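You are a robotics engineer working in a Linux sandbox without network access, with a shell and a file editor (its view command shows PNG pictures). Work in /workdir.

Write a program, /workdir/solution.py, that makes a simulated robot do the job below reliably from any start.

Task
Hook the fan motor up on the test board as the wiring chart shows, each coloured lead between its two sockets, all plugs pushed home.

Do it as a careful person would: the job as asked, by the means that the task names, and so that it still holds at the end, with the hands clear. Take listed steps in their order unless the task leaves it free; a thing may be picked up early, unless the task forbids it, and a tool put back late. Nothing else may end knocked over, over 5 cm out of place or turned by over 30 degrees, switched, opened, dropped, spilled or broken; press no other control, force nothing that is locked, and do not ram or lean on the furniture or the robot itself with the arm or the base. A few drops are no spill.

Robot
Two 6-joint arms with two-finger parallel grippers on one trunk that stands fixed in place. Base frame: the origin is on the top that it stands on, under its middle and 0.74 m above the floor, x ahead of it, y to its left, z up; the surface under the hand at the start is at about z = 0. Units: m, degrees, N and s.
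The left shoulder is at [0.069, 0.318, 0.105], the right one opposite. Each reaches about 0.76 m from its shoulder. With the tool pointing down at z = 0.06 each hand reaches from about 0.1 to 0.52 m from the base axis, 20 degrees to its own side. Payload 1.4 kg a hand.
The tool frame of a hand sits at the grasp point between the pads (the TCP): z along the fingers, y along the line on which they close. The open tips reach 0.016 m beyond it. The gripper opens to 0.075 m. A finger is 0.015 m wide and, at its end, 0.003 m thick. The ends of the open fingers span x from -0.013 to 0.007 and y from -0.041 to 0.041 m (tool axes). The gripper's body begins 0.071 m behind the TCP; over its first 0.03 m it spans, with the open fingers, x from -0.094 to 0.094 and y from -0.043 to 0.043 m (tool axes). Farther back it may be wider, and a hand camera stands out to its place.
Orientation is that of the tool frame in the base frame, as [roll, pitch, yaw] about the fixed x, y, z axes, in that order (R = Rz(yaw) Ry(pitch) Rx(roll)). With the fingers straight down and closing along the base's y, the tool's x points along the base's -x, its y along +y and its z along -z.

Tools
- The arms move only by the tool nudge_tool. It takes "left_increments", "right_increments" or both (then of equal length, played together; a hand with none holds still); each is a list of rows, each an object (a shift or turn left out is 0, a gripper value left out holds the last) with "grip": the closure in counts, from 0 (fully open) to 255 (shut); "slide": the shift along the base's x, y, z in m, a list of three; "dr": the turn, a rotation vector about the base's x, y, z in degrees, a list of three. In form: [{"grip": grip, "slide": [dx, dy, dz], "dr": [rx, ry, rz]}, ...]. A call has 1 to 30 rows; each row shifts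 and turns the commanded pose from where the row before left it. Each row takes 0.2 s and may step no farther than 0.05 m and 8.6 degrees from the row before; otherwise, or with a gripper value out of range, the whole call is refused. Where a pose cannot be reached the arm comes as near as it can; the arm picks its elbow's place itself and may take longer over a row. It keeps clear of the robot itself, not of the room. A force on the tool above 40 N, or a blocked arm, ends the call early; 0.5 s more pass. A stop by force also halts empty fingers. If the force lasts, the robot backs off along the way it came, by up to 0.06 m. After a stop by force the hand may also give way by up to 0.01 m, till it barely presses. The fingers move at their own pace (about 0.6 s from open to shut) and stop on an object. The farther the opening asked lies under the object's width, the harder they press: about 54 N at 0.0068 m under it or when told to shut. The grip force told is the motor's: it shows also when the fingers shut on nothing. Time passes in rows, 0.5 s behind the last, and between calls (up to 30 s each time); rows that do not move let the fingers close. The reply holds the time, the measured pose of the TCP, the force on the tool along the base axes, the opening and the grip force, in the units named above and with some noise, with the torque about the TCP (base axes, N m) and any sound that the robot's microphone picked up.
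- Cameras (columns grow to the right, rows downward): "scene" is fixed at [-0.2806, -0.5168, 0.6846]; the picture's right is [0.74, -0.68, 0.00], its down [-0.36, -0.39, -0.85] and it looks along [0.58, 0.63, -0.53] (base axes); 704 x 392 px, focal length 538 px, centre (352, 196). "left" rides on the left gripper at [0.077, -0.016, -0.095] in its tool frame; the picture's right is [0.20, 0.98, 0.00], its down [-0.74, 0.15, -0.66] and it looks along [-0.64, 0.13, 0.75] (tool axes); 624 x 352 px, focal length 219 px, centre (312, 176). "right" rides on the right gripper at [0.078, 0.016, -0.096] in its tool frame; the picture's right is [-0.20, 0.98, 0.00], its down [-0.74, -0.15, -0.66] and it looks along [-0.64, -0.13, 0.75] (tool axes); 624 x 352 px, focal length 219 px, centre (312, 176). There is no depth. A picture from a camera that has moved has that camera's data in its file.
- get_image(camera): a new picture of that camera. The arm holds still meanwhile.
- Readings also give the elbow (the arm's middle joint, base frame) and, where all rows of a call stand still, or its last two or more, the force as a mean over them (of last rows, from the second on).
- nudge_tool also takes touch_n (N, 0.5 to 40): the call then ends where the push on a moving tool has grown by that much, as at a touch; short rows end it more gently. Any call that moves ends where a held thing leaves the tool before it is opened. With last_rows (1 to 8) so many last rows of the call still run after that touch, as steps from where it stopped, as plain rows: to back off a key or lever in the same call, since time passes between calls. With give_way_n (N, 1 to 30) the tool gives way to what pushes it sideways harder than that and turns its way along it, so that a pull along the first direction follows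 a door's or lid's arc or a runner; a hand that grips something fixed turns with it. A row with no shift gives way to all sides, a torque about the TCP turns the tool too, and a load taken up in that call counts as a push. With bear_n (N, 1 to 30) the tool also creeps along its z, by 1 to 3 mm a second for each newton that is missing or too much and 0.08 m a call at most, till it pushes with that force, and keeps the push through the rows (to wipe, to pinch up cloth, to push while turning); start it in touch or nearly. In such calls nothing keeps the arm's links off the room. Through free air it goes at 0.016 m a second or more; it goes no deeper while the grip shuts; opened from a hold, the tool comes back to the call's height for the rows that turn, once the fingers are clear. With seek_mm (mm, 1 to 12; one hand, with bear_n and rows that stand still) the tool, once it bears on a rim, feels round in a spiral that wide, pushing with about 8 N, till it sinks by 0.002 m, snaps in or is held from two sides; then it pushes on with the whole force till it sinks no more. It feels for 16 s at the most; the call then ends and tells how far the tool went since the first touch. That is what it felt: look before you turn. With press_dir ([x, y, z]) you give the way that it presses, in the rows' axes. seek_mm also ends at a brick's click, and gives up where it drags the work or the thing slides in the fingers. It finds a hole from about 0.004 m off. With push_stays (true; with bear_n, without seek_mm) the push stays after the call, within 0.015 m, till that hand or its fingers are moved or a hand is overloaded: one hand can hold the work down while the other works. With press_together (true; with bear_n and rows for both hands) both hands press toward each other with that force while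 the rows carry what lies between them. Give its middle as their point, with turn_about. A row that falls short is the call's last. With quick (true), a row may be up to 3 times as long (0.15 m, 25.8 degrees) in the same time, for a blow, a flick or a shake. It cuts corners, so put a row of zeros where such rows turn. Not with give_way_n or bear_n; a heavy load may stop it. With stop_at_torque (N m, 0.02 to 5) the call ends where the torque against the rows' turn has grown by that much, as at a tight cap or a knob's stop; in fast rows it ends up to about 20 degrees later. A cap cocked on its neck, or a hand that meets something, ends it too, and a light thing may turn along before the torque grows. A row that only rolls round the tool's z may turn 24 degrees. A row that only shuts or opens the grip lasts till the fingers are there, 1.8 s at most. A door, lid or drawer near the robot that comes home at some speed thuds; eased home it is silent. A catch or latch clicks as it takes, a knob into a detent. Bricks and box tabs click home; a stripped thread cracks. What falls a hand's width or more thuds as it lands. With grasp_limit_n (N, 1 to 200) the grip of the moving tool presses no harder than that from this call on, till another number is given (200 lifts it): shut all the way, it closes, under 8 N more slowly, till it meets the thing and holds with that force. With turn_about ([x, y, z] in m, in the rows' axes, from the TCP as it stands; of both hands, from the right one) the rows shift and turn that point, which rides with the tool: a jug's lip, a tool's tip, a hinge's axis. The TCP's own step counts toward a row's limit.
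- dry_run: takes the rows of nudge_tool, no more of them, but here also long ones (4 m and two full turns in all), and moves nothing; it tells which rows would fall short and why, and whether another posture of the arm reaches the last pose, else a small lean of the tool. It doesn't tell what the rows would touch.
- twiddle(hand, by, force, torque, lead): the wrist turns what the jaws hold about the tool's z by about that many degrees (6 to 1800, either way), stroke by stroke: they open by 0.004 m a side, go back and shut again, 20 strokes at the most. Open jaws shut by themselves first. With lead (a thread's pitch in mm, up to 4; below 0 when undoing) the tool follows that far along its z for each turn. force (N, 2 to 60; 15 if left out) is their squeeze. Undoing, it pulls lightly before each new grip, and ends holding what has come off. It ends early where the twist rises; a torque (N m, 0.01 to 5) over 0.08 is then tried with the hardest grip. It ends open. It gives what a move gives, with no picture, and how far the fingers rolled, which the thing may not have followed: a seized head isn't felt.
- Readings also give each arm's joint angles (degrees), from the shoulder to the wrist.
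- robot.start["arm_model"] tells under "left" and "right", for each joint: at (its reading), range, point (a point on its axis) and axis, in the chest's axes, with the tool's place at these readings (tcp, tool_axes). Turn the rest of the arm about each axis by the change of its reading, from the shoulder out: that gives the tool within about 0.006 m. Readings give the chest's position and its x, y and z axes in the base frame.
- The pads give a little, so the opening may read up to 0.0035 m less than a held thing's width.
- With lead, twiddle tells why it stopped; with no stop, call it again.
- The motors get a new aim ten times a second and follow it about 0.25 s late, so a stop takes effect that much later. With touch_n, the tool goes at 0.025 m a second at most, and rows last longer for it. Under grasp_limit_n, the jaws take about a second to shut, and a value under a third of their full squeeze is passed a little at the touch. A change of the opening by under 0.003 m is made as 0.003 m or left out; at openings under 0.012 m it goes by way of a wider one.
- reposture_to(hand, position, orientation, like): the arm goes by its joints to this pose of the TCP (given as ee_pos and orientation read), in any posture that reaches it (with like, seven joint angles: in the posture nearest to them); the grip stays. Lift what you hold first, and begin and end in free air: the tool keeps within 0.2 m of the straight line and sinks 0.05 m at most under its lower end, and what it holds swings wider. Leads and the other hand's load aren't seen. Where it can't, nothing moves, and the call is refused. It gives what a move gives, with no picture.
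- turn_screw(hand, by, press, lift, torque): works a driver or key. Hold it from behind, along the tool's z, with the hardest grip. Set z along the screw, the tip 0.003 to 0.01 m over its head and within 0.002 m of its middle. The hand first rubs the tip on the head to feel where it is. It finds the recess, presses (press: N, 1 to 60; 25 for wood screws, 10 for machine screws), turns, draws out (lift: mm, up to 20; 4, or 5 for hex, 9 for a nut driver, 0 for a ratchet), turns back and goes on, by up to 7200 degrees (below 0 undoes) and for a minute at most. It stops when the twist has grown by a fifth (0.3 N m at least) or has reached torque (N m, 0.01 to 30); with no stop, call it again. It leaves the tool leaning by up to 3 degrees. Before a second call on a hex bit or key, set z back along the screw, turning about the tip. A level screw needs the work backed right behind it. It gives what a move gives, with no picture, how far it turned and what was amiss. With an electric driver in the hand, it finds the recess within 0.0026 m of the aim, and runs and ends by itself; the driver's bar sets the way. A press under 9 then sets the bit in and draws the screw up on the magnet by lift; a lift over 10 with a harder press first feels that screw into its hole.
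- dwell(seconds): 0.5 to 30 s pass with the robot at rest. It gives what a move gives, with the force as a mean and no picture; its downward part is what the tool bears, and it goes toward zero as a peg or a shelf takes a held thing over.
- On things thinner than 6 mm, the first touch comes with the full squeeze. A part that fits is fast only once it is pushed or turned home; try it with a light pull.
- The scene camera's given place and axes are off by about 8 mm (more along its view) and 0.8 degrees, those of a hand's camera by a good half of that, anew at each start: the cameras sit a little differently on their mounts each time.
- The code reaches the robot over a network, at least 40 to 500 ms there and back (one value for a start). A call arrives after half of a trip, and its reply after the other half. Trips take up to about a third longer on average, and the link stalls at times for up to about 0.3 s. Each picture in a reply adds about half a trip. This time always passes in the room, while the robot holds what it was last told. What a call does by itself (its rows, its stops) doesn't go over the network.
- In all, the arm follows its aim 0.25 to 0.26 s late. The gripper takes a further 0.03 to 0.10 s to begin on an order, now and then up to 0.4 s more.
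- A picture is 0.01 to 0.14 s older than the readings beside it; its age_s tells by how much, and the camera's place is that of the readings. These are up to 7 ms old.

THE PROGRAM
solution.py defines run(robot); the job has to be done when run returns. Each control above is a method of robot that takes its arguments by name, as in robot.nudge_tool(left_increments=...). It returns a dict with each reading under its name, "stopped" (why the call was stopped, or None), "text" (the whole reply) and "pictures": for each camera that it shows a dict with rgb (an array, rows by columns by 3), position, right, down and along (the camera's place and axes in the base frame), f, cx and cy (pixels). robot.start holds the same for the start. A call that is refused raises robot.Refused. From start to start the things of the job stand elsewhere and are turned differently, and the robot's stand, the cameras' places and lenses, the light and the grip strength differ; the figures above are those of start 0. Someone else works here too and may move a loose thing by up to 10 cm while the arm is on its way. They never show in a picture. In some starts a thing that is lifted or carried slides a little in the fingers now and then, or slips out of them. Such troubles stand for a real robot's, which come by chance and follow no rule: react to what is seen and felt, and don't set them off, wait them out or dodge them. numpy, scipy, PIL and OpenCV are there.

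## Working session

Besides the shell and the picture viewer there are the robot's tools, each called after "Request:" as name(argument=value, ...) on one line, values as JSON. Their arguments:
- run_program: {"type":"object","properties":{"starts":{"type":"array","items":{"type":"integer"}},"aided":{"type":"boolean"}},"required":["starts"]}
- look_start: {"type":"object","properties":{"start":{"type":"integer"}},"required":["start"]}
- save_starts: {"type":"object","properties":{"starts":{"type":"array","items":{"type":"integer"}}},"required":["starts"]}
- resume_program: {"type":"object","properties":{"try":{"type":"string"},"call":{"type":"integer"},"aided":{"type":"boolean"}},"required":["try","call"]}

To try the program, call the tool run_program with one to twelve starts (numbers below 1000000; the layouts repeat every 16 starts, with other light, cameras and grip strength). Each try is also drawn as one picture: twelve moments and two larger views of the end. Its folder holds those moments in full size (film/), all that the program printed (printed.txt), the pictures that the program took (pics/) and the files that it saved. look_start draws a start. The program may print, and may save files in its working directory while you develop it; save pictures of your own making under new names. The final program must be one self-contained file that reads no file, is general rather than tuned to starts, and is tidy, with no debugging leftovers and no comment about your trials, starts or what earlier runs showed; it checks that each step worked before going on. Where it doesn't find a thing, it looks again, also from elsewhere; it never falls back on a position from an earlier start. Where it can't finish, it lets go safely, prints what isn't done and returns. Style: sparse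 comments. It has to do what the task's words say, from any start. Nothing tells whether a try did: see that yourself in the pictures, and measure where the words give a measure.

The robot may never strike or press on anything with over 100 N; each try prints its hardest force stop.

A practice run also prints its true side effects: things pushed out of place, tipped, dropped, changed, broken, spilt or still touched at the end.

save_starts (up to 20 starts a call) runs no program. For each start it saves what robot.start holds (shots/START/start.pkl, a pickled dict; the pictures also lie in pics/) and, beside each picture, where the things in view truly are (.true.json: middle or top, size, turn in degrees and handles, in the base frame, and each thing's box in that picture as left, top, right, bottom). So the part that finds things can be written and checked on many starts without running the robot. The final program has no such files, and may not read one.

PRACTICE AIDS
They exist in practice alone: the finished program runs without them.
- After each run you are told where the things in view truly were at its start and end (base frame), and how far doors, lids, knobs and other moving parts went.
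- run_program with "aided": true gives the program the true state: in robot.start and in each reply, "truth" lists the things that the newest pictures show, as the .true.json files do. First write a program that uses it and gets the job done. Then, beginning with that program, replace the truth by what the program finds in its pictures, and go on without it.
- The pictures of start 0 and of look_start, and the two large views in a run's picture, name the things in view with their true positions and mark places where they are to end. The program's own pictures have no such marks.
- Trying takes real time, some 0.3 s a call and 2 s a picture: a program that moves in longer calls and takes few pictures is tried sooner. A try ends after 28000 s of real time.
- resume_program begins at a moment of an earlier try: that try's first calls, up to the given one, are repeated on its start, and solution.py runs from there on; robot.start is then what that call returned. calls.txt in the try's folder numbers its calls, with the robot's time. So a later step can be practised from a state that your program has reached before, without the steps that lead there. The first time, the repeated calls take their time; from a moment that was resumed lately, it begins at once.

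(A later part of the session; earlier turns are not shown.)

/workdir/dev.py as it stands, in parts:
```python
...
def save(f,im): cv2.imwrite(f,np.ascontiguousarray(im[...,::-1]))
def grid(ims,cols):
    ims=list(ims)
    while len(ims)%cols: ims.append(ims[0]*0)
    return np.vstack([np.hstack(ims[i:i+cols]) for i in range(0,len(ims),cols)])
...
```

```bash
cd /workdir && cat src/cell.py src/devtools.py exp/s1.py mk.sh
```

```text
# Boxes in the board's frame, heights from the table: plate, the four blocks, motor, and the chart in steps.
BOXES = np.array([[-0.052, -0.197, 0, 0.259, 0.197, 0.012], [-0.042, 0.096, 0, 0.03, 0.176, DECK],
                  [-0.042, -0.076, 0, 0.03, 0.076, DECK], [-0.042, -0.176, 0, 0.03, -0.096, DECK],
                  [0.076, -0.118, 0, 0.148, 0.106, DECK], [0.18, -0.085, 0, 0.26, 0.075, 0.112]]
                 + [[0.268 + 0.025 * k, -0.217, 0, 0.43, 0.217, 0.045 * (k + 1)] for k in range(6)])


def hand_spheres(opening):
    """Centres and radii of the hand in the tool frame; the first two are the fingertips."""
    w = opening / 2
    return np.array([[x, s * y, z, r] for x, y, z, r in (
        (-0.001, w + 0.002, 0.012, 0.004), (-0.008, w + 0.003, -0.008, 0.011), (-0.03, w + 0.01, -0.04, 0.016),
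        (-0.084, w + 0.028, -0.066, 0.008), (-0.084, w, -0.066, 0.008), (-0.003, w + 0.028, -0.064, 0.009),
        (-0.075, 0.04, -0.08, 0.015), (-0.044, 0.0, -0.12, 0.04), (0.082, 0.012, -0.1, 0.022),
        (0.03, 0.0, -0.115, 0.012)) for s in (-1, 1)])


def fingertips(opening):
    return np.array([[0.005, s * (opening / 2 + 0.0012), 0.0145] for s in (-1, 1)])


class Cell:
    """Both arms and the board: calibration, clearances and free travel."""

    def __init__(self, robot):
        self.robot = robot
        self.arms = [Arm(robot, side) for side in ("left", "right")]
        self.board = self.board_guess = None
        self.ceiling = 0.0
        self.rng = np.random.default_rng(0)

    def place(self, points, board=None):
        """From the board's frame, whose origin is on the table under the middle of the near socket row."""
        x, y, yaw = self.board if board is None else board
        return np.asarray(points) @ rot([0, 0, yaw]).T + [x, y, 0]

    def local(self, points):
        return (points - [*self.board[:2], 0]) @ rot([0, 0, self.board[2]])

    def other(self, arm):
        return self.arms[arm is self.arms[0]]

    def spheres(self, arm, q, opening):
        p, R, points, _ = arm.chain.frames(q + arm.error[:6])
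        hand = np.r_[hand_spheres(opening), [[*arm.chain.wrist, 0.04]]]
        share = np.zeros((10, 6))
        for row, (joint, t) in zip(share, [(3, 0), (4, 0)] + [(j, t) for j in (2, 1) for t in (0, 0.25, 0.5, 0.75)]):
            row[joint:joint + 2] = 1 - t, t
        centres = np.concatenate([p[..., None, :] + hand[:, :3] @ R.swapaxes(-1, -2), share @ points], -2)
        return centres + arm.error[17:], np.r_[hand[:, 3], 0.05, 0.04, [0.045] * 8]

    def room(self, points, ceiling=0.0):
        """Distance from the table, the walls and the board, whose wiring reaches up to `ceiling`."""
        local = self.local(points)
        boxes = np.r_[BOXES, [[-0.03, -0.17, 0, 0.15, 0.17, ceiling]]]
        gap = np.maximum(boxes[:, :3] - local[..., None, :], local[..., None, :] - boxes[:, 3:])
        apart = norm(np.maximum(gap, 0)) + np.minimum(gap.max(-1), 0)
        return np.min([apart.min(-1), points[..., 2], 0.62 - abs(local[..., 1]), 0.45 - local[..., 0]], axis=0)

    def clearance(self, arm, q, opening=OPEN, skip=0, ceiling=None, alone=False):
        """Least gap between the arm and everything else; `skip` leaves out the first spheres of the hand."""
        centres, radii = self.spheres(arm, q, opening)
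        gaps = [(self.room(centres[..., :-4, :], self.ceiling if ceiling is None else ceiling) - radii[:-4])[..., skip:],
                norm(centres[..., :2]) - radii - 0.075]
        for own in (*np.moveaxis(centres[..., -4:-1, None, :], -3, 0), *(a.chain.base + 0.04 * UP for a in self.arms)):
            gaps.append(norm(centres[..., :-8, :] - own) - radii[:-8] - 0.055)
        if not alone:
            other = self.other(arm)
            theirs, sizes = self.spheres(other, other.q, other.opening)
            gaps.append((norm(centres[..., None, :] - theirs) - sizes).min(-1) - radii - 0.02)
        return np.concatenate(gaps, -1).min(-1)

    def route(self, arm, q0, q1, opening, margin):
        """Joint vectors from q0 to q1 that keep the margin wherever the two ends allow it."""
        ends = np.array([q0, q1])
        spare = self.clearance(arm, ends, opening) - 0.002

        def reach(a, b):
            path = np.array(sweep(a, b))
            need = np.minimum(margin, (spare + 0.12 * abs(path[:, None] - ends).max(2)).min(1))
            done = path[np.cumprod(self.clearance(arm, path, opening) >= need) > 0]
            return done, len(done) == len(path)

        def grow(tree, target):
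            branch = min(tree, key=lambda nodes: abs(nodes[-1] - target).max())
            done, there = reach(branch[-1], target)
            if len(done):
                tree.append(branch + [done[-1]])
            return there

        trees = [[q0]], [[q1]]
        for k in range(500):
            mine, theirs = trees[k % 2], trees[1 - k % 2]
            if k:
                spread = self.rng.normal(size=6) * [0.2, 0.25, 0.25, 0.3, 0.3, 0.1] - [0, 0.2, 0.1, 0.2, 0, 0]
                target = (ends[k % 2] if k % 3 else ends.mean(0)) + (0.5 + k / 150) * spread
                grow(mine, np.clip(target, arm.chain.lo + 0.05, arm.chain.hi - 0.05))
            if grow(theirs, mine[-1][-1]):
                break
        else:
            raise Setback(f"no free way for the {arm.side} arm")
        stops = trees[0][-1] + trees[1][-1][-2::-1]
        stops = [q0] + [q for a, b in zip(stops, stops[1:]) for q in sweep(a, b)]
        path, i = [], 0
        while i < len(stops) - 1:
            j = next(j for j in range(len(stops) - 1, i, -1) if j == i + 1 or reach(stops[i], stops[j])[1])
            path, i = path + sweep(stops[i], stops[j]), j
        return path

    def park(self, arm):
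        """Folds an arm away, as far from the board as the room allows."""
        heading = np.radians(np.arange(-100, 101, 10))
        p = arm.chain.base + 0.24 * level(heading) + 0.2 * UP
        q = arm.joints(p, tool_axes(heading, 0.5))
        best = q[np.argmax(norm(p - self.place([0.05, 0, 0])) - 9 * (self.clearance(arm, q, alone=True) < 0.06))]
        if abs(best - arm.q).max() > 0.1:
            arm.run(self.route(arm, arm.want, best, arm.opening, 0.04))

    def way_to(self, arm, q, opening, margin=0.035, start=None):
        """A free way to q; the other arm makes room first if it has to."""
        start = arm.want if start is None else start
        ahead = np.array(sweep(start, q))
        if (self.clearance(arm, ahead, opening) < np.minimum(0.06, self.clearance(arm, ahead, opening, alone=True))).any():
            self.park(self.other(arm))
        return self.route(arm, start, q, opening, margin)

    def sight(self, arm, view, rough=False):
        """Adds the sockets that a picture shows to the calibration."""
        index, uv = match_sockets(view, self.place(SOCKET_XYZ), *((0.012, 0.07) if rough else (0.003, 0.012)))
        if len(index) >= (6 if rough else 2):
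            arm.sightings.append((view.q, view.loads, index, uv))
            self.fit()

    def fit(self):
        n = len(ERROR_SIGMA)

        def misses(arm, error, board):
            sockets, out = self.place(SOCKET_XYZ, board), [np.zeros(0)]
            if arm.sightings:
                q, loads, indices, pixels = zip(*arm.sightings)
                cameras = arm.camera(*arm.pose(np.array(q), np.array(loads), error), error)
                out += [(arm.lens.project(sockets[index], *camera) - uv).ravel() / 0.7
                        for index, uv, *camera in zip(indices, pixels, *cameras)]
            if arm.tip_pixels is not None:
                camera = arm.camera(np.zeros(3), np.eye(3), error)
                out.append((arm.lens.project(fingertips(OPEN), *camera) - arm.tip_pixels).ravel() / 0.4)
            return np.concatenate(out)

        sigma = np.r_[ERROR_SIGMA, ERROR_SIGMA, 0.02, 0.02, 0.02]
        for _ in range(3):
            x = np.r_[self.arms[0].error, self.arms[1].error, self.board - self.board_guess]
            H, g = np.diag(sigma ** -2.0), x / sigma ** 2
            for k, arm in enumerate(self.arms):
                r, own = misses(arm, arm.error, self.board), np.r_[k * n:k * n + n, 2 * n:2 * n + 3]
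                J = np.array([misses(arm, arm.error + e[:n], self.board + e[n:]) - r
                              for e in 1e-6 * np.eye(n + 3)]).T / 1e-6
                weight = 1 / np.maximum(1, abs(r) / 1.5) ** 1.5
                H[np.ix_(own, own)] += J.T * weight @ J
                g[own] += J.T @ (weight * r)
                arm.misfit = 0.7 * float(np.median(abs(r))) if len(r) else math.inf
            x -= np.linalg.solve(H, g)
            self.arms[0].error, self.arms[1].error, self.board = x[:n], x[n:2 * n], self.board_guess + x[2 * n:]

    def outlooks(self, arm, low, high, targets, slant, margin=0.05):
        """Random free postures with the tool in a box of the board's frame, and the targets that each one sees."""
        count = 5000
        p = self.place(self.rng.uniform(low, high, (count, 3)))
        R = tool_axes(bearing(p - arm.chain.base) + self.rng.uniform(-1.9, 1.9, count),
                      self.rng.uniform(-0.75, 0.6, count), self.rng.uniform(-0.5, 0.5, count))
        q = arm.joints(p, R)
        keep = np.flatnonzero(arm.chain.slack(q) > 0.08)[:1200]
        keep = keep[self.clearance(arm, q[keep], alone=True) > margin]
        position, axes = arm.camera(p[keep], R[keep])
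        u, v = np.moveaxis(arm.lens.project(targets, position[:, None], axes) - arm.lens.centre, -1, 0)
        rays = targets - position[:, None]
        seen = (abs(u) < 280) & (abs(v) < 155) & ((v < -40) | (abs(u) > 100 + np.minimum(v + 40, 80)))
        return q[keep], seen & (norm(rays) < -rays[..., 2] / math.cos(slant)), norm(rays)

    def calibrate(self, arm):
        """Looks at the sockets from postures that differ as much as they can."""
        q, seen, _ = self.outlooks(arm, [-0.1, -0.27, 0.08], [0.1, 0.27, 0.18], self.place(SOCKET_XYZ), 1.1, 0.055)
        good = (seen.sum(1) >= 7) & seen[:, 8:].any(1)
        if good.sum() < 8:
            return
        q, worth = q[good], 0.02 * seen[good].sum(1)
        chosen, views = [worth.argmax()], []
        while len(chosen) < 8:
            chosen.append((worth + norm((q[:, None] - q[chosen]) * [1.5, 1, 1, 1, 1, 0.7]).min(1)).argmax())
        while chosen:
            k = min(chosen, key=lambda k: abs(q[k] - arm.q).max()) if views else chosen[0]
            chosen.remove(k)
            arm.run(self.way_to(arm, q[k], OPEN, 0.05), OPEN, hold=1)
            views.append(arm.look())
            self.sight(arm, views[-1], rough=len(arm.sightings) < 4)
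        self.find_fingertips(arm, views)
        self.fit()

    def find_fingertips(self, arm, views):
        """The fingers are what stays dark in every picture."""
        grey = cv2.resize(np.max([v.log.mean(2) for v in views], 0), None, fx=4, fy=4, interpolation=cv2.INTER_LINEAR)
        grey, tips = np.exp(grey), []
        for u, v in 4 * arm.lens.project(fingertips(OPEN), *arm.camera(np.zeros(3), np.eye(3))):
            u0, v0 = int(u) - 120, int(v) - 120
            patch = grey[v0:v0 + 260, u0:u0 + 240]
            labels = cv2.connectedComponents((patch < np.mean(np.percentile(patch, [5, 70]))).astype(np.uint8))[1]
            rows, cols = np.nonzero(labels == np.bincount(labels[-1], weights=labels[-1] > 0).argmax())
            tips.append([(u0 + cols[rows < rows.min() + 6].mean() + 0.5) / 4, (v0 + rows.min()) / 4])
        if 110 < np.linalg.norm(np.subtract(*tips)) < 150:
            arm.tip_pixels = np.array(tips)

import pickle, os, time
np.set_printoptions(precision=4, suppress=True, linewidth=200)
def TR(az,lean,tilt=0): return tool_axes(math.radians(az),math.radians(lean),math.radians(tilt))
class Rec:
    def __init__(s,robot): s.r=robot; s.start=robot.start; s.Refused=robot.Refused; s.log=[('start',None,robot.start)]; s.last=robot.start
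    def __getattr__(s,name):
        if name.startswith('__'): raise AttributeError(name)
        def f(**kw):
            out=getattr(s.r,name)(**kw); s.log.append((name,kw,out))
            if 'left_ee_pos' in out: s.last=out
            return out
        return f
LINES=[]; VIEWS={}
def say(*a): LINES.append(' '.join(str(x) for x in a))
_look=Arm.look
def look(self):
    v=_look(self)
    if hasattr(self.robot,'log'):
        v.call=len(self.robot.log)-1; VIEWS[v.call]={k:x for k,x in v.__dict__.items() if k not in('rgb','log')}; VIEWS[v.call]['side']=self.side
    return v
Arm.look=look
def rep(arm,tag=''):
    p,R=arm.pose(); g,G=arm.pose(arm.want); out=arm.robot.last
    extra=[l for l in out['text'].split('\n') if not any(l.startswith(k) for k in ('time_s','left_','right_','chest','left joints allow','right joints allow'))]
    say(f"#{len(arm.robot.log)-1} {out['time_s']} {arm.side[0]} {tag} p{np.round(p*1000,1)} e{np.round((p-g)*1000,1)} r{np.round(np.degrees(rotvec(R@G.T)),1)} F{arm.force} op {arm.opening} gf {out[arm.side+'_grip_force']}",extra or '')
def finish(rec):
    pickle.dump(rec.log,open('log.pkl','wb')); pickle.dump(VIEWS,open('views.pkl','wb')); open('say.txt','w').write('\n'.join(LINES)+'\n')
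class _P(pickle.Pickler):
    def persistent_id(s,o):
        if isinstance(o,Rec) or type(o).__name__ in('Fake','Sim'): return 'robot'
        if isinstance(o,type) and globals().get(o.__name__) is o and o.__module__ not in ('builtins',) and not o.__module__.startswith(('scipy','numpy')): return o.__name__
def checkpoint(cell,name):
    with open(name+'.pkl','wb') as f: _P(f).dump(cell)
    say('CHECKPOINT',name,'call',len(cell.robot.log)-1)
def restore(robot,f):
    class U(pickle.Unpickler):
        def persistent_load(s,k): return robot if k=='robot' else globals()[k]
    return U(open(f,'rb')).load()
def run(robot):
    rec=Rec(robot)
    try:
        cell=Cell(rec); n,B=find_board(View(robot.start['pictures']['scene'])); cell.board=cell.board_guess=B; say('board',n,B)
        for arm in cell.arms:
            t=time.process_time(); cell.calibrate(arm); rep(arm,'cal'); say(len(arm.sightings),getattr(arm,'misfit',None),arm.tip_pixels is not None,np.round(arm.error*1000,1),cell.board,'trim',np.degrees(arm.trim),'cpu',time.process_time()-t)
        checkpoint(cell,'c1')
        g=plane_grid(-0.24,0.34,-0.36,0.37,0.0065,0.03).reshape(-1,3); T=cell.place(g); T=T[(cell.room(T+0.0*UP)>0.005)&(T[:,0]>0.08)&(T[:,0]<0.62)&(abs(g[:,1])>0.13)]
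        left=np.ones(len(T),bool); O=[cell.outlooks(a,[-0.2,-0.45,0.1],[0.25,0.45,0.22],T,0.85) for a in cell.arms]
        for k in range(8):
            opts=[(( seen[:,left].sum(1)-3*abs(q-a.q).max(1)),a,q,seen) for a,(q,seen,_) in zip(cell.arms,O) if len(a.sightings)>3]
            s,a,q,seen=max(opts,key=lambda o:o[0].max()); i=s.argmax()
            if seen[i][left].sum()<4: break
            a.run(cell.way_to(a,q[i],OPEN),hold=1); rep(a,'survey'); a.look(); left&=~seen[i]; say('left',left.sum(),len(T))
        checkpoint(cell,'c2')
    finally:
        finish(rec)
cd /workdir; cat src/kin.py src/see.py src/arm.py src/cell.py src/devtools.py $1 > solution.py; python3 -m py_compile solution.py
```

```bash
cd /workdir && cat dev.py sh.py sim.py tmp/t2.py; for s in 0 3 5 7 8 9; do echo == $s; cat runs/020_start$s/say.txt | cut -c1-420; done; ls runs/020_start5
```

```text
import pickle, json, glob, os, sys
exec(open('/workdir/src/kin.py').read())
np.set_printoptions(precision=4,suppress=True,linewidth=160)
def loadpic(f):
    f=f[:-4] if f.endswith('.png') else f
    d=json.load(open(f+'.json')); d={k:(np.array(v) if isinstance(v,list) else v) for k,v in d.items()}
    d['rgb']=cv2.imread(f+'.png')[...,::-1].copy(); return d
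def proj(p,X):
    d=np.asarray(X)-p['position']; z=d@p['along']
    return np.stack([p['cx']+p['f']*(d@p['right'])/z,p['cy']+p['f']*(d@p['down'])/z],-1)
def rect(p,z,x0,x1,y0,y1,res):
    xs=np.arange(x1,x0,-res); ys=np.arange(y1,y0,-res)
    X=np.stack(np.broadcast_arrays(xs[:,None],ys[None,:],z),-1)
    uv=(proj(p,X)-0.5).astype(np.float32)
    uv[(X-p['position'])@p['along']<0.01]=-10
    return cv2.remap(p['rgb'],uv[...,0],uv[...,1],cv2.INTER_CUBIC)
def save(f,im): cv2.imwrite(f,np.ascontiguousarray(im[...,::-1]))
def grid(ims,cols):
    ims=list(ims)
    while len(ims)%cols: ims.append(ims[0]*0)
    return np.vstack([np.hstack(ims[i:i+cols]) for i in range(0,len(ims),cols)])
def loadsrc(*names):
    for n in names: exec(open(f'/workdir/src/{n}.py').read(),globals())
class Fake:
    Refused=Exception
    def __init__(s,log): s.start=log[0][2]; s.log=log
def viewof(arm,pic):
    arm.robot=type('R',(),{'get_image':lambda s,camera:{'pictures':{camera:pic}}})()
    return arm.look()
# usage: sh.py [run] cols scale [crop x0,y0,x1,y1|-] [calls...]  -> tmp/a.png  (default: all pictures of the log)
import sys, pickle, glob, cv2, numpy as np
a=sys.argv[1:]
run=a.pop(0) if a[0].startswith('runs') else sorted(glob.glob('runs/*'))[-1]
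cols,sc,crop=int(a[0]),float(a[1]),a[2]; want=[int(x) for x in a[3:]]
log=pickle.load(open(run+'/log.pkl','rb')); ims=[]
for k,(n,kw,o) in enumerate(log):
    if n=='get_image' and (not want or k in want):
        im=o['pictures'][kw['camera']]['rgb']
        if kw['camera']=='scene': im=cv2.resize(im,(624,352))
        if crop!='-': x0,y0,x1,y1=map(int,crop.split(',')); im=im[y0:y1,x0:x1]
        im=(255*(im/255)**0.8).astype(np.uint8)
        im=cv2.resize(im,None,fx=sc,fy=sc,interpolation=cv2.INTER_CUBIC if sc>1 else cv2.INTER_AREA)[...,::-1].copy()
        cv2.putText(im,str(k),(4,14),0,0.5,(0,255,0),1); ims.append(im)
while len(ims)%cols: ims.append(ims[0]*0)
cv2.imwrite('tmp/a.png',np.vstack([np.hstack(ims[i:i+cols]) for i in range(0,len(ims),cols)]))
# kinematic stand-in for the robot (dev only)
import copy
class Sim:
    Refused=type('Refused',(Exception,),{})
    def __init__(s,start):
        s.start=pickle.load(open(f'/workdir/shots/{start}/start.pkl','rb')); s.t=0; s.n=0
        s.pose={k:(np.array(s.start[k+'_ee_pos']),Rotation.from_euler('xyz',s.start[k+'_orientation'],degrees=True).as_matrix()) for k in('left','right')}
        s.pose0=dict(s.pose); s.op={'left':.075,'right':.075}; s.trace=[]
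    def nudge_tool(s,**kw):
        for k in s.pose:
            rows=kw.get(k+'_increments',[]); assert len(rows)<=30
            for r in rows:
                p,R=s.pose[k]; assert np.linalg.norm(r.get('slide',[0]))<=.05 and np.linalg.norm(r.get('dr',[0]))<=8.6
                s.pose[k]=p+r.get('slide',0),rot(np.radians(r.get('dr',[0,0,0])))@R; s.t+=.2; s.trace.append((k,*s.pose[k]))
                if 'grip' in r: s.op[k]=max(.012,.075*(1-r['grip']/255))
        s.t+=.8; s.n+=1; out={k:v for k,v in s.start.items() if k not in('pictures','arm_model')}; out['time_s']=round(s.t,1); out['text']=''; out['stopped']=None
        for k,(p,R) in s.pose.items(): out[k+'_ee_pos']=p; out[k+'_orientation']=Rotation.from_matrix(R).as_euler('xyz',degrees=True); out[k+'_opening']=s.op[k]
        return out
    def get_image(s,camera):
        s.t+=.3; pic=dict(s.start['pictures'][camera])
        if camera!='scene':
            (p0,R0),(p,R)=s.pose0[camera],s.pose[camera]; M=R@R0.T
            pic['position']=p+M@(np.array(pic['position'])-p0)
            for k in('right','down','along'): pic[k]=M@np.array(pic[k])
        return {'pictures':{camera:pic}}
import sys,os; exec(open('/workdir/solution.py').read()); exec(open('/workdir/sim.py').read()); os.chdir('/workdir/tmp')
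def fakesight(self,arm,view,rough=False): arm.sightings.append(0)
Cell.sight=fakesight; Cell.fit=lambda s:None; Cell.find_fingertips=lambda *a:None; finish=lambda r:None
for k in range(16):
    LINES.clear(); s=Sim(k); t=time.time()
    try: run(s)
    except Exception as e: print('EXC',repr(e))
    print(k,round(s.t),s.n,round(time.time()-t,1),[l.split()[0] for l in LINES if 'cpu' in l],[l.split()[2]+':'+m.split()[1] for l,m in zip(LINES,LINES[1:]) if 'survey' in l])
== 0
board 13.996371269226074 [0.302 0.248 0.   ]
#16 28.3 l cal p[318.9  56.  165.9] e[-1.2 -0.7 -1.6] r[-0.2  0.3  0. ] F[-1.7  4.  -2.3] op 0.0749 gf 0.0 
8 0.15072539088736647 True [  1.7  -3.   12.1 -27.7  34.5  41.5   6.   -4.7 -12.4   7.8  -2.5  -1.7   5.3  -2.2  -1.3   3.1  -2.3   0.    0.7   2.7] [0.3018 0.2299 0.0073] trim [ 0.0136  0.0559 -0.0262  0.168   0.2746  0.0017] cpu 0.78457844
#35 69.5 r cal p[331.  160.2 155.5] e[0.1 1.1 3.9] r[ 1.  -0.1 -0.3] F[-2.9 -7.4 -4. ] op 0.0749 gf 0.1 
8 0.23851084378131307 True [-19.2  15.1  -8.7  17.2 -54.2 -72.5  -1.5   2.4   2.   -4.   -1.    1.2   8.1  -0.1   2.5   2.   -2.8   3.4   1.4  -2.4] [0.2981 0.2273 0.0018] trim [ 0.0561  0.3437 -0.3903  0.235   0.1705 -0.1141] cpu 1.0099783560000002
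CHECKPOINT c1 call 35
#36 73.8 l survey p[361.6 437.8 215.1] e[-0.3  1.7 -2.4] r[0.5 0.2 0.1] F[-2.  -1.5 -2.9] op 0.0749 gf 0.1 
left 149 236
#41 93.1 l survey p[343.8  27.  196. ] e[ 1.1 -1.   0.6] r[-0.5  0.3 -0. ] F[-5.8  6.  -5.8] op 0.0749 gf 0.0 
left 67 236
#43 96.7 l survey p[384.8 -42.3 183.7] e[0.1 1.3 1.8] r[-0.5  0.4  0.1] F[-3.1  4.8 -2.2] op 0.0749 gf 0.1 
left 46 236
#45 101.2 l survey p[256.4 461.5 150.3] e[ 1.3 -1.1 -1.8] r[-0.   0.1 -0. ] F[ 3.  -0.4  2.2] op 0.0749 gf 0.1 
left 25 236
#47 107.7 r survey p[ 351.  -130.8  209.8] e[-1.2 -2.5  0. ] r[-0.2  0.3  0.1] F[-2.6 -2.3 -3. ] op 0.0749 gf 0.0 
left 12 236
#49 110.1 l survey p[124.6 564.8 158. ] e[-1.  -1.2  0.1] r[-0.2  0.3 -0.1] F[3.4 1.2 2. ] op 0.0749 gf 0.0 
left 5 236
CHECKPOINT c2 call 50
== 3
board 13.97530746459961 [ 0.3   -0.179  0.   ]
#17 34.6 l cal p[ 354.5 -180.7  153.7] e[ 0.7  0.1 -3.4] r[ 0.1  0.6 -0.4] F[ 0.7 -0.2  0. ] op 0.075 gf 0.0 
8 0.24059274393539457 True [  3.8   3.9  -2.2 -50.8  19.1  -0.6  -4.   -3.1  -8.2   7.   -2.1   2.9   4.3  -0.6   2.9   0.8  -2.7  -0.4  -0.2   0.7] [ 0.3089 -0.1751  0.0016] trim [ 0.0504  0.0695 -0.3886  0.274   0.0441  0.0217] cpu 0.8848968269999999
#35 71.0 r cal p[ 346.2 -293.8  146.8] e[-1.6 -0.7 -1.2] r[-0.3  0.5 -0.2] F[ 4.  -0.7  2. ] op 0.075 gf 0.0 
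8 0.24001781269417677 True [-16.   -8.4  -2.9  59.5  -6.5 -31.2   1.1   3.6   4.1   6.9  -0.7  -6.    3.9  -2.2   0.9   4.3  -2.3   6.5  -1.1  -6.4] [ 0.2926 -0.179  -0.0201] trim [-0.0932  0.0236 -0.2416  0.0391 -0.1475 -0.2691] cpu 0.9838333950000002
CHECKPOINT c1 call 35
#36 74.9 l survey p[307.8 176.4 215.4] e[-0.2 -2.1 -2. ] r[-0.2  0.2  0.1] F[-1.9  2.4 -2.5] op 0.075 gf 0.0 
left 144 233
#39 84.3 r survey p[ 332.3 -550.7  156.9] e[-0.6 -0.5  0.3] r[-0.5 -0.2  0.3] F[-2.   4.5 -1.6] op 0.075 gf 0.0 
left 74 233
#41 86.0 r survey p[ 216.3 -533.2  113. ] e[ 1.2 -1.7 -1.5] r[ 0.4 -0.4 -0.3] F[ 1.5 -4.9 -1.3] op 0.075 gf 0.0 
left 48 233
#43 89.2 l survey p[382.3 104.9 195.5] e[-0.5  1.  -0.1] r[-0.1  0.1  0. ] F[-3.1  3.7 -2.8] op 0.075 gf 0.0 
left 25 233
#45 92.5 r survey p[ 464.5 -397.9  204.5] e[-0.9  2.1  3.9] r[ 0.2 -0.2 -0.1] F[-1.5  0.5 -3. ] op 0.075 gf 0.0 
left 13 233
#47 94.1 r survey p[ 325.1 -469.   186.5] e[ 0.8  0.  -0.3] r[ 0.2 -0.  -0.1] F[ 3.8 -0.8  2.5] op 0.075 gf 0.0 
left 6 233
#49 95.8 l survey p[336.  179.4 165.5] e[-1.  -2.1 -3.2] r[ 0.1  0.3 -0.1] F[ 2.8 -4.1  2. ] op 0.075 gf 0.2 
left 1 233
CHECKPOINT c2 call 50
== 5
board 13.470542907714844 [0.244 0.233 0.   ]
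#16 24.4 l cal p[339.3 343.1 164.2] e[ 1.   0.1 -2.8] r[0.2 0.3 0. ] F[-3.4 -7.7 -2.2] op 0.0751 gf 0.0 
8 0.20785521785354885 True [  1.    2.1   4.7 -26.1  11.9  20.    0.2  -1.6  -3.1  -6.1   1.2   4.8   2.4  -5.    2.4   3.   -2.5  -0.3   0.2   2.2] [0.2516 0.2269 0.0024] trim [ 0.0082  0.0066  0.0036  0.0402 -0.2257 -0.1141] cpu 0.759921551
#33 53.7 r cal p[283.1 158.4 147. ] e[-0.4 -0.7 -6.9] r[-0.5  1.   0.1] F[3.5 6.6 3.8] op 0.0751 gf 0.0 
8 0.3279625530984447 True [  4.8  17.5  -2.   -4.   40.9 -27.1   0.    3.7  -2.4  -7.8  -1.7  -4.4  13.8 -16.7   5.3   5.7  -2.7   1.1   1.5   0.8] [ 0.2499  0.2238 -0.0062] trim [ 0.1074 -0.213  -0.1554 -0.0566  0.1551 -0.0961] cpu 0.9727949309999999
CHECKPOINT c1 call 33
== 7
board 12.000749588012695 [ 0.308 -0.078  0.   ]
#18 37.5 l cal p[ 382.7 -114.2  149.2] e[-0.4  1.2  3.4] r[-0.   0.1 -0.1] F[-2.2  3.9 -1.2] op 0.075 gf 0.1 
8 0.5596377812031648 True [   1.9   20.    -4.5   52.6    7.3 -107.4    1.9   -1.9    2.1   -1.4  -10.1   -2.7   -0.3   -5.7    7.     5.3   -5.1    0.9   -0.2   -1. ] [ 0.2851 -0.0718  0.0105] trim [ 0.0092 -0.5469  0.481  -0.0903  0.2694  0.0873] cpu 0.8547789709999999
#35 72.0 r cal p[ 367.5 -142.5  135. ] e[-0.9 -0.4  2.6] r[ 0.4 -0.5 -0.3] F[-4.8 -0.3 -1.6] op 0.075 gf 0.1 
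8 0.29154665376594835 True [ 19.9   0.8   9.1  11.4  37.9 -25.9   1.1   3.4  -2.    1.4   3.7  -5.4   0.7  -5.6   3.6   2.4  -3.   -2.1   1.5   0.4] [ 0.2867 -0.0736  0.0095] trim [-0.2127  0.3389 -0.4214  0.2501  0.0185 -0.3565] cpu 0.9992470949999999
CHECKPOINT c1 call 35
#36 75.8 l survey p[361.1 204.9 215.5] e[ 3.8  2.1 -1.7] r[ 0.2 -0.6  0. ] F[-3.6  1.1 -3.8] op 0.075 gf 0.1 
left 138 230
#38 78.5 r survey p[ 313.6 -276.7  177.8] e[ 0.7 -0.5  0.7] r[-0.   0.5  0.2] F[ 1.7 -0.3  0.7] op 0.075 gf 0.0 
left 56 230
#40 80.9 r survey p[ 384.3 -404.2  102.5] e[ 1.2 -0.9  0.1] r[-0.2 -0.4 -0. ] F[-3.8  0.5  0. ] op 0.075 gf 0.0 
left 33 230
#42 83.0 l survey p[446.  143.5 207.7] e[1.4 0.  2.3] r[-0.9 -0.9  0.3] F[-5.7  1.4 -4.5] op 0.075 gf 0.1 
left 21 230
#44 85.3 l survey p[222.3  34.8 166.5] e[-0.1  3.  -1.6] r[0.7 0.2 0.2] F[ 3.7 -2.2  2.5] op 0.075 gf 0.1 
left 12 230
#46 87.6 r survey p[ 265.4 -485.5  172.9] e[-1.2  1.7 -2.6] r[0.1 0.5 0.2] F[ 0.3  0.1 -0.5] op 0.075 gf 0.1 
left 5 230
CHECKPOINT c2 call 47
== 8
board 13.99895191192627 [0.3   0.022 0.   ]
#16 29.7 l cal p[270.7 164.  143. ] e[0.1 0.4 0.5] r[ 0.1 -0.2  0.1] F[ 1.5 -2.   2.2] op 0.075 gf 0.0 
8 0.1921094632851492 True [ -2.9   2.8  -1.9  44.1   1.6 -47.    2.9  -7.1  -5.    1.2  -0.2   8.6   5.   -7.1   1.5   3.4  -3.    0.5  -0.2  -2.4] [ 0.2864  0.0281 -0.0028] trim [ 0.0692  0.0293 -0.0883 -0.0431 -0.1304 -0.0768] cpu 0.851384555
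#35 71.8 r cal p[ 246.7 -172.3  170.7] e[-1.7 -0.4 -0.4] r[-0.3  0.6  0.2] F[3.3 1.6 2.4] op 0.075 gf 0.0 
8 0.32355491504218037 True [ 10.1   4.3   9.6  24.1  44.1 -18.5   3.7   4.1  -3.5   2.   -4.4  -7.4  10.5   4.5   3.1   0.9  -3.2  -1.4   2.4   0.1] [ 0.2875  0.0264 -0.0015] trim [ 0.027  -0.0532  0.043  -0.2996 -0.1476  0.0916] cpu 1.0255628500000002
CHECKPOINT c1 call 35
#37 79.9 l survey p[398.  286.2 193.4] e[-0.8 -1.1  2.3] r[ 0.  -0.3  0.2] F[-5.   2.2 -2.5] op 0.075 gf 0.1 
left 143 230
#39 83.1 r survey p[ 331.5 -149.8  201.7] e[ 0.3  0.2 -1.3] r[0.7 0.3 0. ] F[-0.8 -4.3 -2.7] op 0.075 gf 0.0 
left 60 230
#41 85.8 r survey p[ 481.5 -284.5  194.8] e[ 1.4 -0.2  2.6] r[-0.1 -0.7 -0.3] F[-9.8 -3.  -5.9] op 0.075 gf 0.1 
left 38 230
#43 87.9 l survey p[383.4 272.2 121.6] e[-0.9 -1.2 -0.7] r[-0.1  0.3 -0.2] F[-0.9  1.3  0.8] op 0.075 gf 0.0 
left 18 230
#45 90.3 r survey p[ 330.3 -383.2  198.5] e[ 0.4 -1.4 -1.9] r[0.1 0.4 0.1] F[1.7 0.5 0.4] op 0.075 gf 0.1 
left 10 230
#47 92.0 l survey p[322.8 247.4 111.7] e[0.7 0.4 0.8] r[ 0.4 -0.2  0.3] F[ 3.6 -1.8  1. ] op 0.075 gf 0.0 
left 5 230
CHECKPOINT c2 call 48
== 9
board 13.06604290008545 [0.219 0.204 0.   ]
#17 33.5 l cal p[277.5 249.4 147.1] e[-1.1 -0.2  2.2] r[ 0.3 -0.   0.2] F[2.4 1.9 3.2] op 0.075 gf 0.0 
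8 0.21524474109207858 True [ -0.4  -5.7  15.2 -35.8 -24.2  59.3   6.2   1.2  -5.1   2.   -9.5   5.3   0.4  -3.8   1.1  -0.9  -2.7  -1.2  -0.7  -0.1] [ 0.2495  0.2208 -0.0062] trim [-0.3568  0.0364 -0.075   0.201  -0.5617 -0.4487] cpu 0.794242263
#35 70.1 r cal p[328.9 172.8 139.8] e[1.2 0.  4.1] r[ 0.8 -0.2 -0.3] F[1.2 1.3 1.6] op 0.075 gf 0.0 
8 0.17211447053168882 True [-1.6 19.8 -4.2 -5.8 11.6 -3.5 -4.9 -0.9 10.6  7.   3.6 -1.4  6.9 -6.  -1.2  2.1 -2.3 -0.7 -2.8  1.8] [ 0.2504  0.2243 -0.0017] trim [-0.0383  0.2836 -0.4776  0.2779  0.011  -0.0631] cpu 0.9986340319999998
CHECKPOINT c1 call 35
#36 73.6 l survey p[371.9 518.9 206.1] e[-1.9  3.2  2.1] r[ 0.7 -0.3  0.2] F[-0.8  1.  -0.1] op 0.075 gf 0.1 
left 139 214
c1.pkl
calls.txt
film
film.png
log.pkl
pics
printed.txt
say.txt
solution.py
views.pkl
```

View /workdir/start0/pics/000_scene.png

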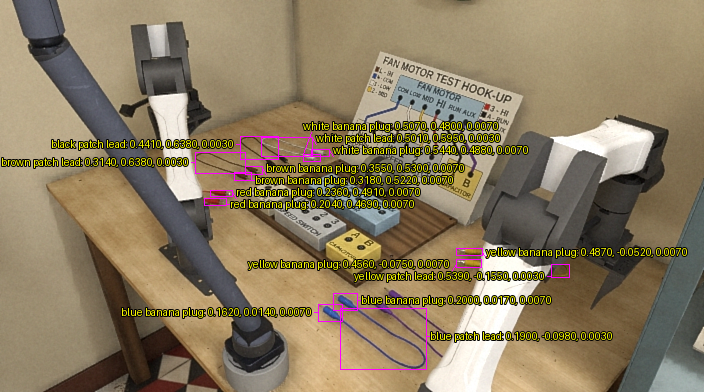

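```bash
cd /workdir && tail -5 runs/020_start5/calls.txt | cut -c1-400; cat runs/020_start5/printed.txt | tail -20; tail -4 runs/020_start9/calls.txt | cut -c1-400; python3 - <<'E'
import pickle
for s in (5,9):
    log=pickle.load(open(f'runs/020_start{s}/log.pkl','rb'))
    for n,kw,o in log[-2:]:
        print(n, {k:len(v) if isinstance(v,list) else v for k,v in kw.items()}); print(o['text'][:1500]); print()
E
```

```text
30 48.1 s nudge_tool
31 48.2 s get_image
32 53.7 s nudge_tool
33 53.8 s get_image
34 60.1 s nudge_tool
Traceback (most recent call last):
  File "solution.py", line 623, in run
    a.run(cell.way_to(a,q[i],OPEN),hold=1); rep(a,'survey'); a.look(); left&=~seen[i]; say('left',left.sum(),len(T))
          ~~~~~~~~~~~^^^^^^^^^^^^^
  File "solution.py", line 485, in way_to
    self.park(self.other(arm))
    ~~~~~~~~~^^^^^^^^^^^^^^^^^
  File "solution.py", line 478, in park
    arm.run(self.route(arm, arm.want, best, arm.opening, 0.04))
    ~~~~~~~^^^^^^^^^^^^^^^^^^^^^^^^^^^^^^^^^^^^^^^^^^^^^^^^^^^^
  File "solution.py", line 341, in run
    raise Setback(f"the {self.side} arm stopped: {reply['stopped'] or 'out of reach'}")
<run_path>.Setback: the right arm stopped: stopped in row 25 (right hand): the force on the tool passed its limit at 60 N (the readings are from after the stop); the commanded pose is now the measured one
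35 70.2 s get_image
36 73.6 s nudge_tool
37 73.7 s get_image
38 79.8 s nudge_tool
get_image {'camera': 'right'}
taken

nudge_tool {'right_increments': 30}
time_s: 60.1
left_ee_pos: [0.0197, 0.5317, 0.1968]
left_orientation: [-179.2, 27.3, -80.4]
left_ft_force: [-0.3, -0.7, 0.2]
left_moment: [0.02, -0.04, 0.05]
left_opening: 0.0751
left_grip_force: 0.1
left_joint angles: [-100.7, -21.2, 0.0, 106.6, 67.3, 88.7, -1.0]
left_elbow: [0.0739, 0.226, 0.351]
right_ee_pos: [0.2952, -0.332, 0.4318]
right_orientation: [109.6, 53.0, 113.1]
right_ft_force: [-0.8, -3.3, -0.7]
right_moment: [0.02, 0.02, 0.13]
right_opening: 0.0751
right_grip_force: 0.0
right_joint angles: [-42.4, -31.7, 0.0, 85.4, 53.9, 41.7, 22.0]
right_elbow: [-0.0279, -0.2201, 0.3299]
right joints allow a turn about the tool's z of: [100.0, -140.0]
chest position: [0.0, -0.0001, 0.1051]
chest axes: [[1.0, -0.0003, 0.0], [0.0003, 1.0, 0.0], [0.0, 0.0, 1.0]]
stops so far: 1, the hardest at 60 N
stopped in row 25 (right hand): the force on the tool passed its limit at 60 N (the readings are from after the stop); the commanded pose is now the measured one

get_image {'camera': 'left'}
taken

nudge_tool {'right_increments': 30}
time_s: 79.8
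left_ee_pos: [0.3658, 0.5143, 0.2043]
left_orientation: [-157.1, -0.6, -92.4]
left_ft_force: [-2.6, -1.3, -1.2]
left_moment: [0.07, 0.01, -0.04]
left_opening: 0.075
left_grip_force: 0.1
left_joint angles: [-47.2, 16.9, 0.0, 70.5, 77.7, 72.4, 42.9]
left_elbow: [0.1261, 0.3711, 0.3581]
right_ee_pos: [0.2374, -0.3142, 0.6136]
right_orientation: [62.8, 50.5, 55.6]
right_ft_force: [-0.1, -0.1, 1.5]
right_moment: [0.02, 0.02, 0.11]
right_opening: 0.075
right_grip_force: 0.0
right_joint angles: [-18.1, -31.3, 0.0, 57.1, 47.1, 84.9, 37.8]
right_elbow: [-0.051, -0.264, 0.331]
right hand out of reach, approached as far as the arm can: row 26 (row 26: the arm can't take that pose from this posture; short by 0.013 m and 3.0 degrees)
right joints allow a turn about the tool's z of: [0.0, 0.0]
chest position: [-0.0001, 0.0001, 0.1049]
chest axes: [[1.0, 0.0, 0.0], [0.0, 1.0, 0.0], [0.0, 0.0, 1.0]]
```

View /workdir/runs/020_start5/film.png

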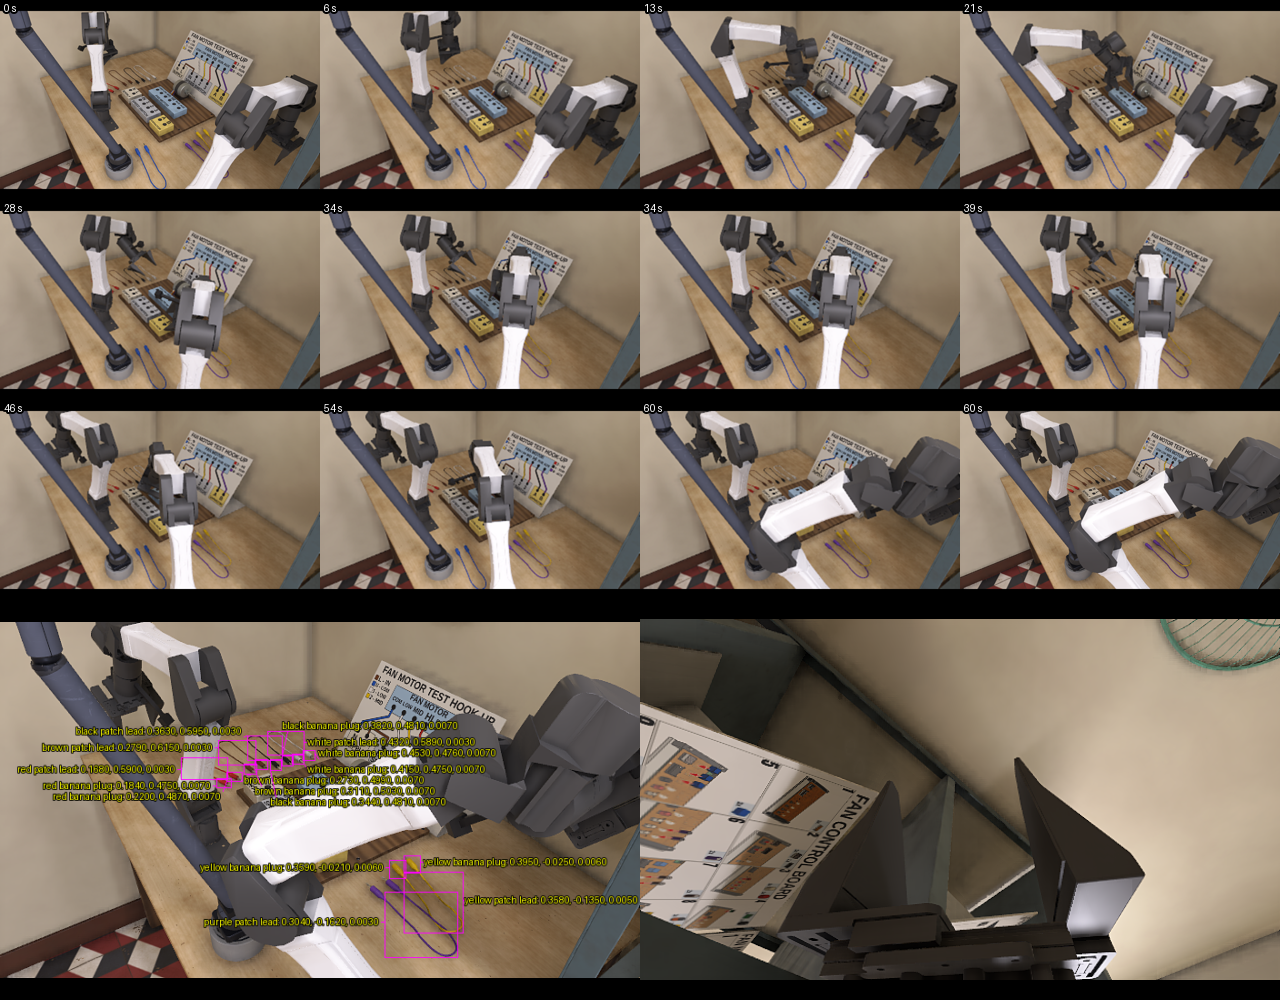

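```bash
cd /workdir && python3 - <<'E'
from dev import *
ims=[]
for s in range(16):
    st=pickle.load(open(f'shots/{s}/start.pkl','rb'))
    im=cv2.resize(st['pictures']['scene']['rgb'],(440,245),interpolation=cv2.INTER_AREA); im=(255*(im/255)**0.8).astype(np.uint8).copy()
    cv2.putText(im,str(s),(4,14),0,0.5,(0,255,0),1); ims.append(im)
    print(s,np.round(st['left_ee_pos'],2),np.round(st['right_ee_pos'],2),np.round(st['pictures']['scene']['position'],2))
save('tmp/a.png',grid(ims,4))
E
```

```text
0 [0.19 0.63 0.11] [ 0.4  -0.3   0.12] [-0.28 -0.52  0.68]
1 [0.19 0.63 0.11] [ 0.4  -0.29  0.12] [-0.33 -0.38  0.73]
2 [0.19 0.63 0.11] [ 0.4  -0.29  0.12] [-0.24 -0.39  0.86]
3 [0.39 0.29 0.12] [ 0.23 -0.5   0.12] [0.07 0.18 1.08]
4 [0.4  0.29 0.11] [ 0.4  -0.29  0.12] [ 0.09 -0.1   1.11]
5 [0.19 0.63 0.11] [ 0.4  -0.3   0.12] [-0.2  -0.55  0.74]
6 [0.4  0.29 0.12] [ 0.23 -0.5   0.12] [0.1  0.04 1.13]
7 [0.4  0.29 0.11] [ 0.4  -0.29  0.12] [-0.1  -0.89  0.5 ]
8 [0.4  0.3  0.11] [ 0.4  -0.29  0.12] [ 0.04 -0.08  1.1 ]
9 [0.19 0.63 0.11] [ 0.4  -0.29  0.12] [-0.11 -0.64  0.69]
10 [0.4  0.29 0.12] [ 0.4  -0.29  0.12] [-0.12 -0.14  1.1 ]
11 [0.4  0.29 0.11] [ 0.4  -0.29  0.12] [ 0.   -0.09  1.14]
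12 [0.16 0.54 0.12] [ 0.4  -0.29  0.12] [ 0.01 -0.08  1.17]
13 [0.19 0.63 0.11] [ 0.4  -0.29  0.12] [-0.09  0.05  1.13]
14 [0.4  0.29 0.12] [ 0.4  -0.29  0.12] [-0.18 -0.88  0.42]
15 [0.19 0.63 0.11] [ 0.4  -0.29  0.12] [-0.35 -0.45  0.74]
```

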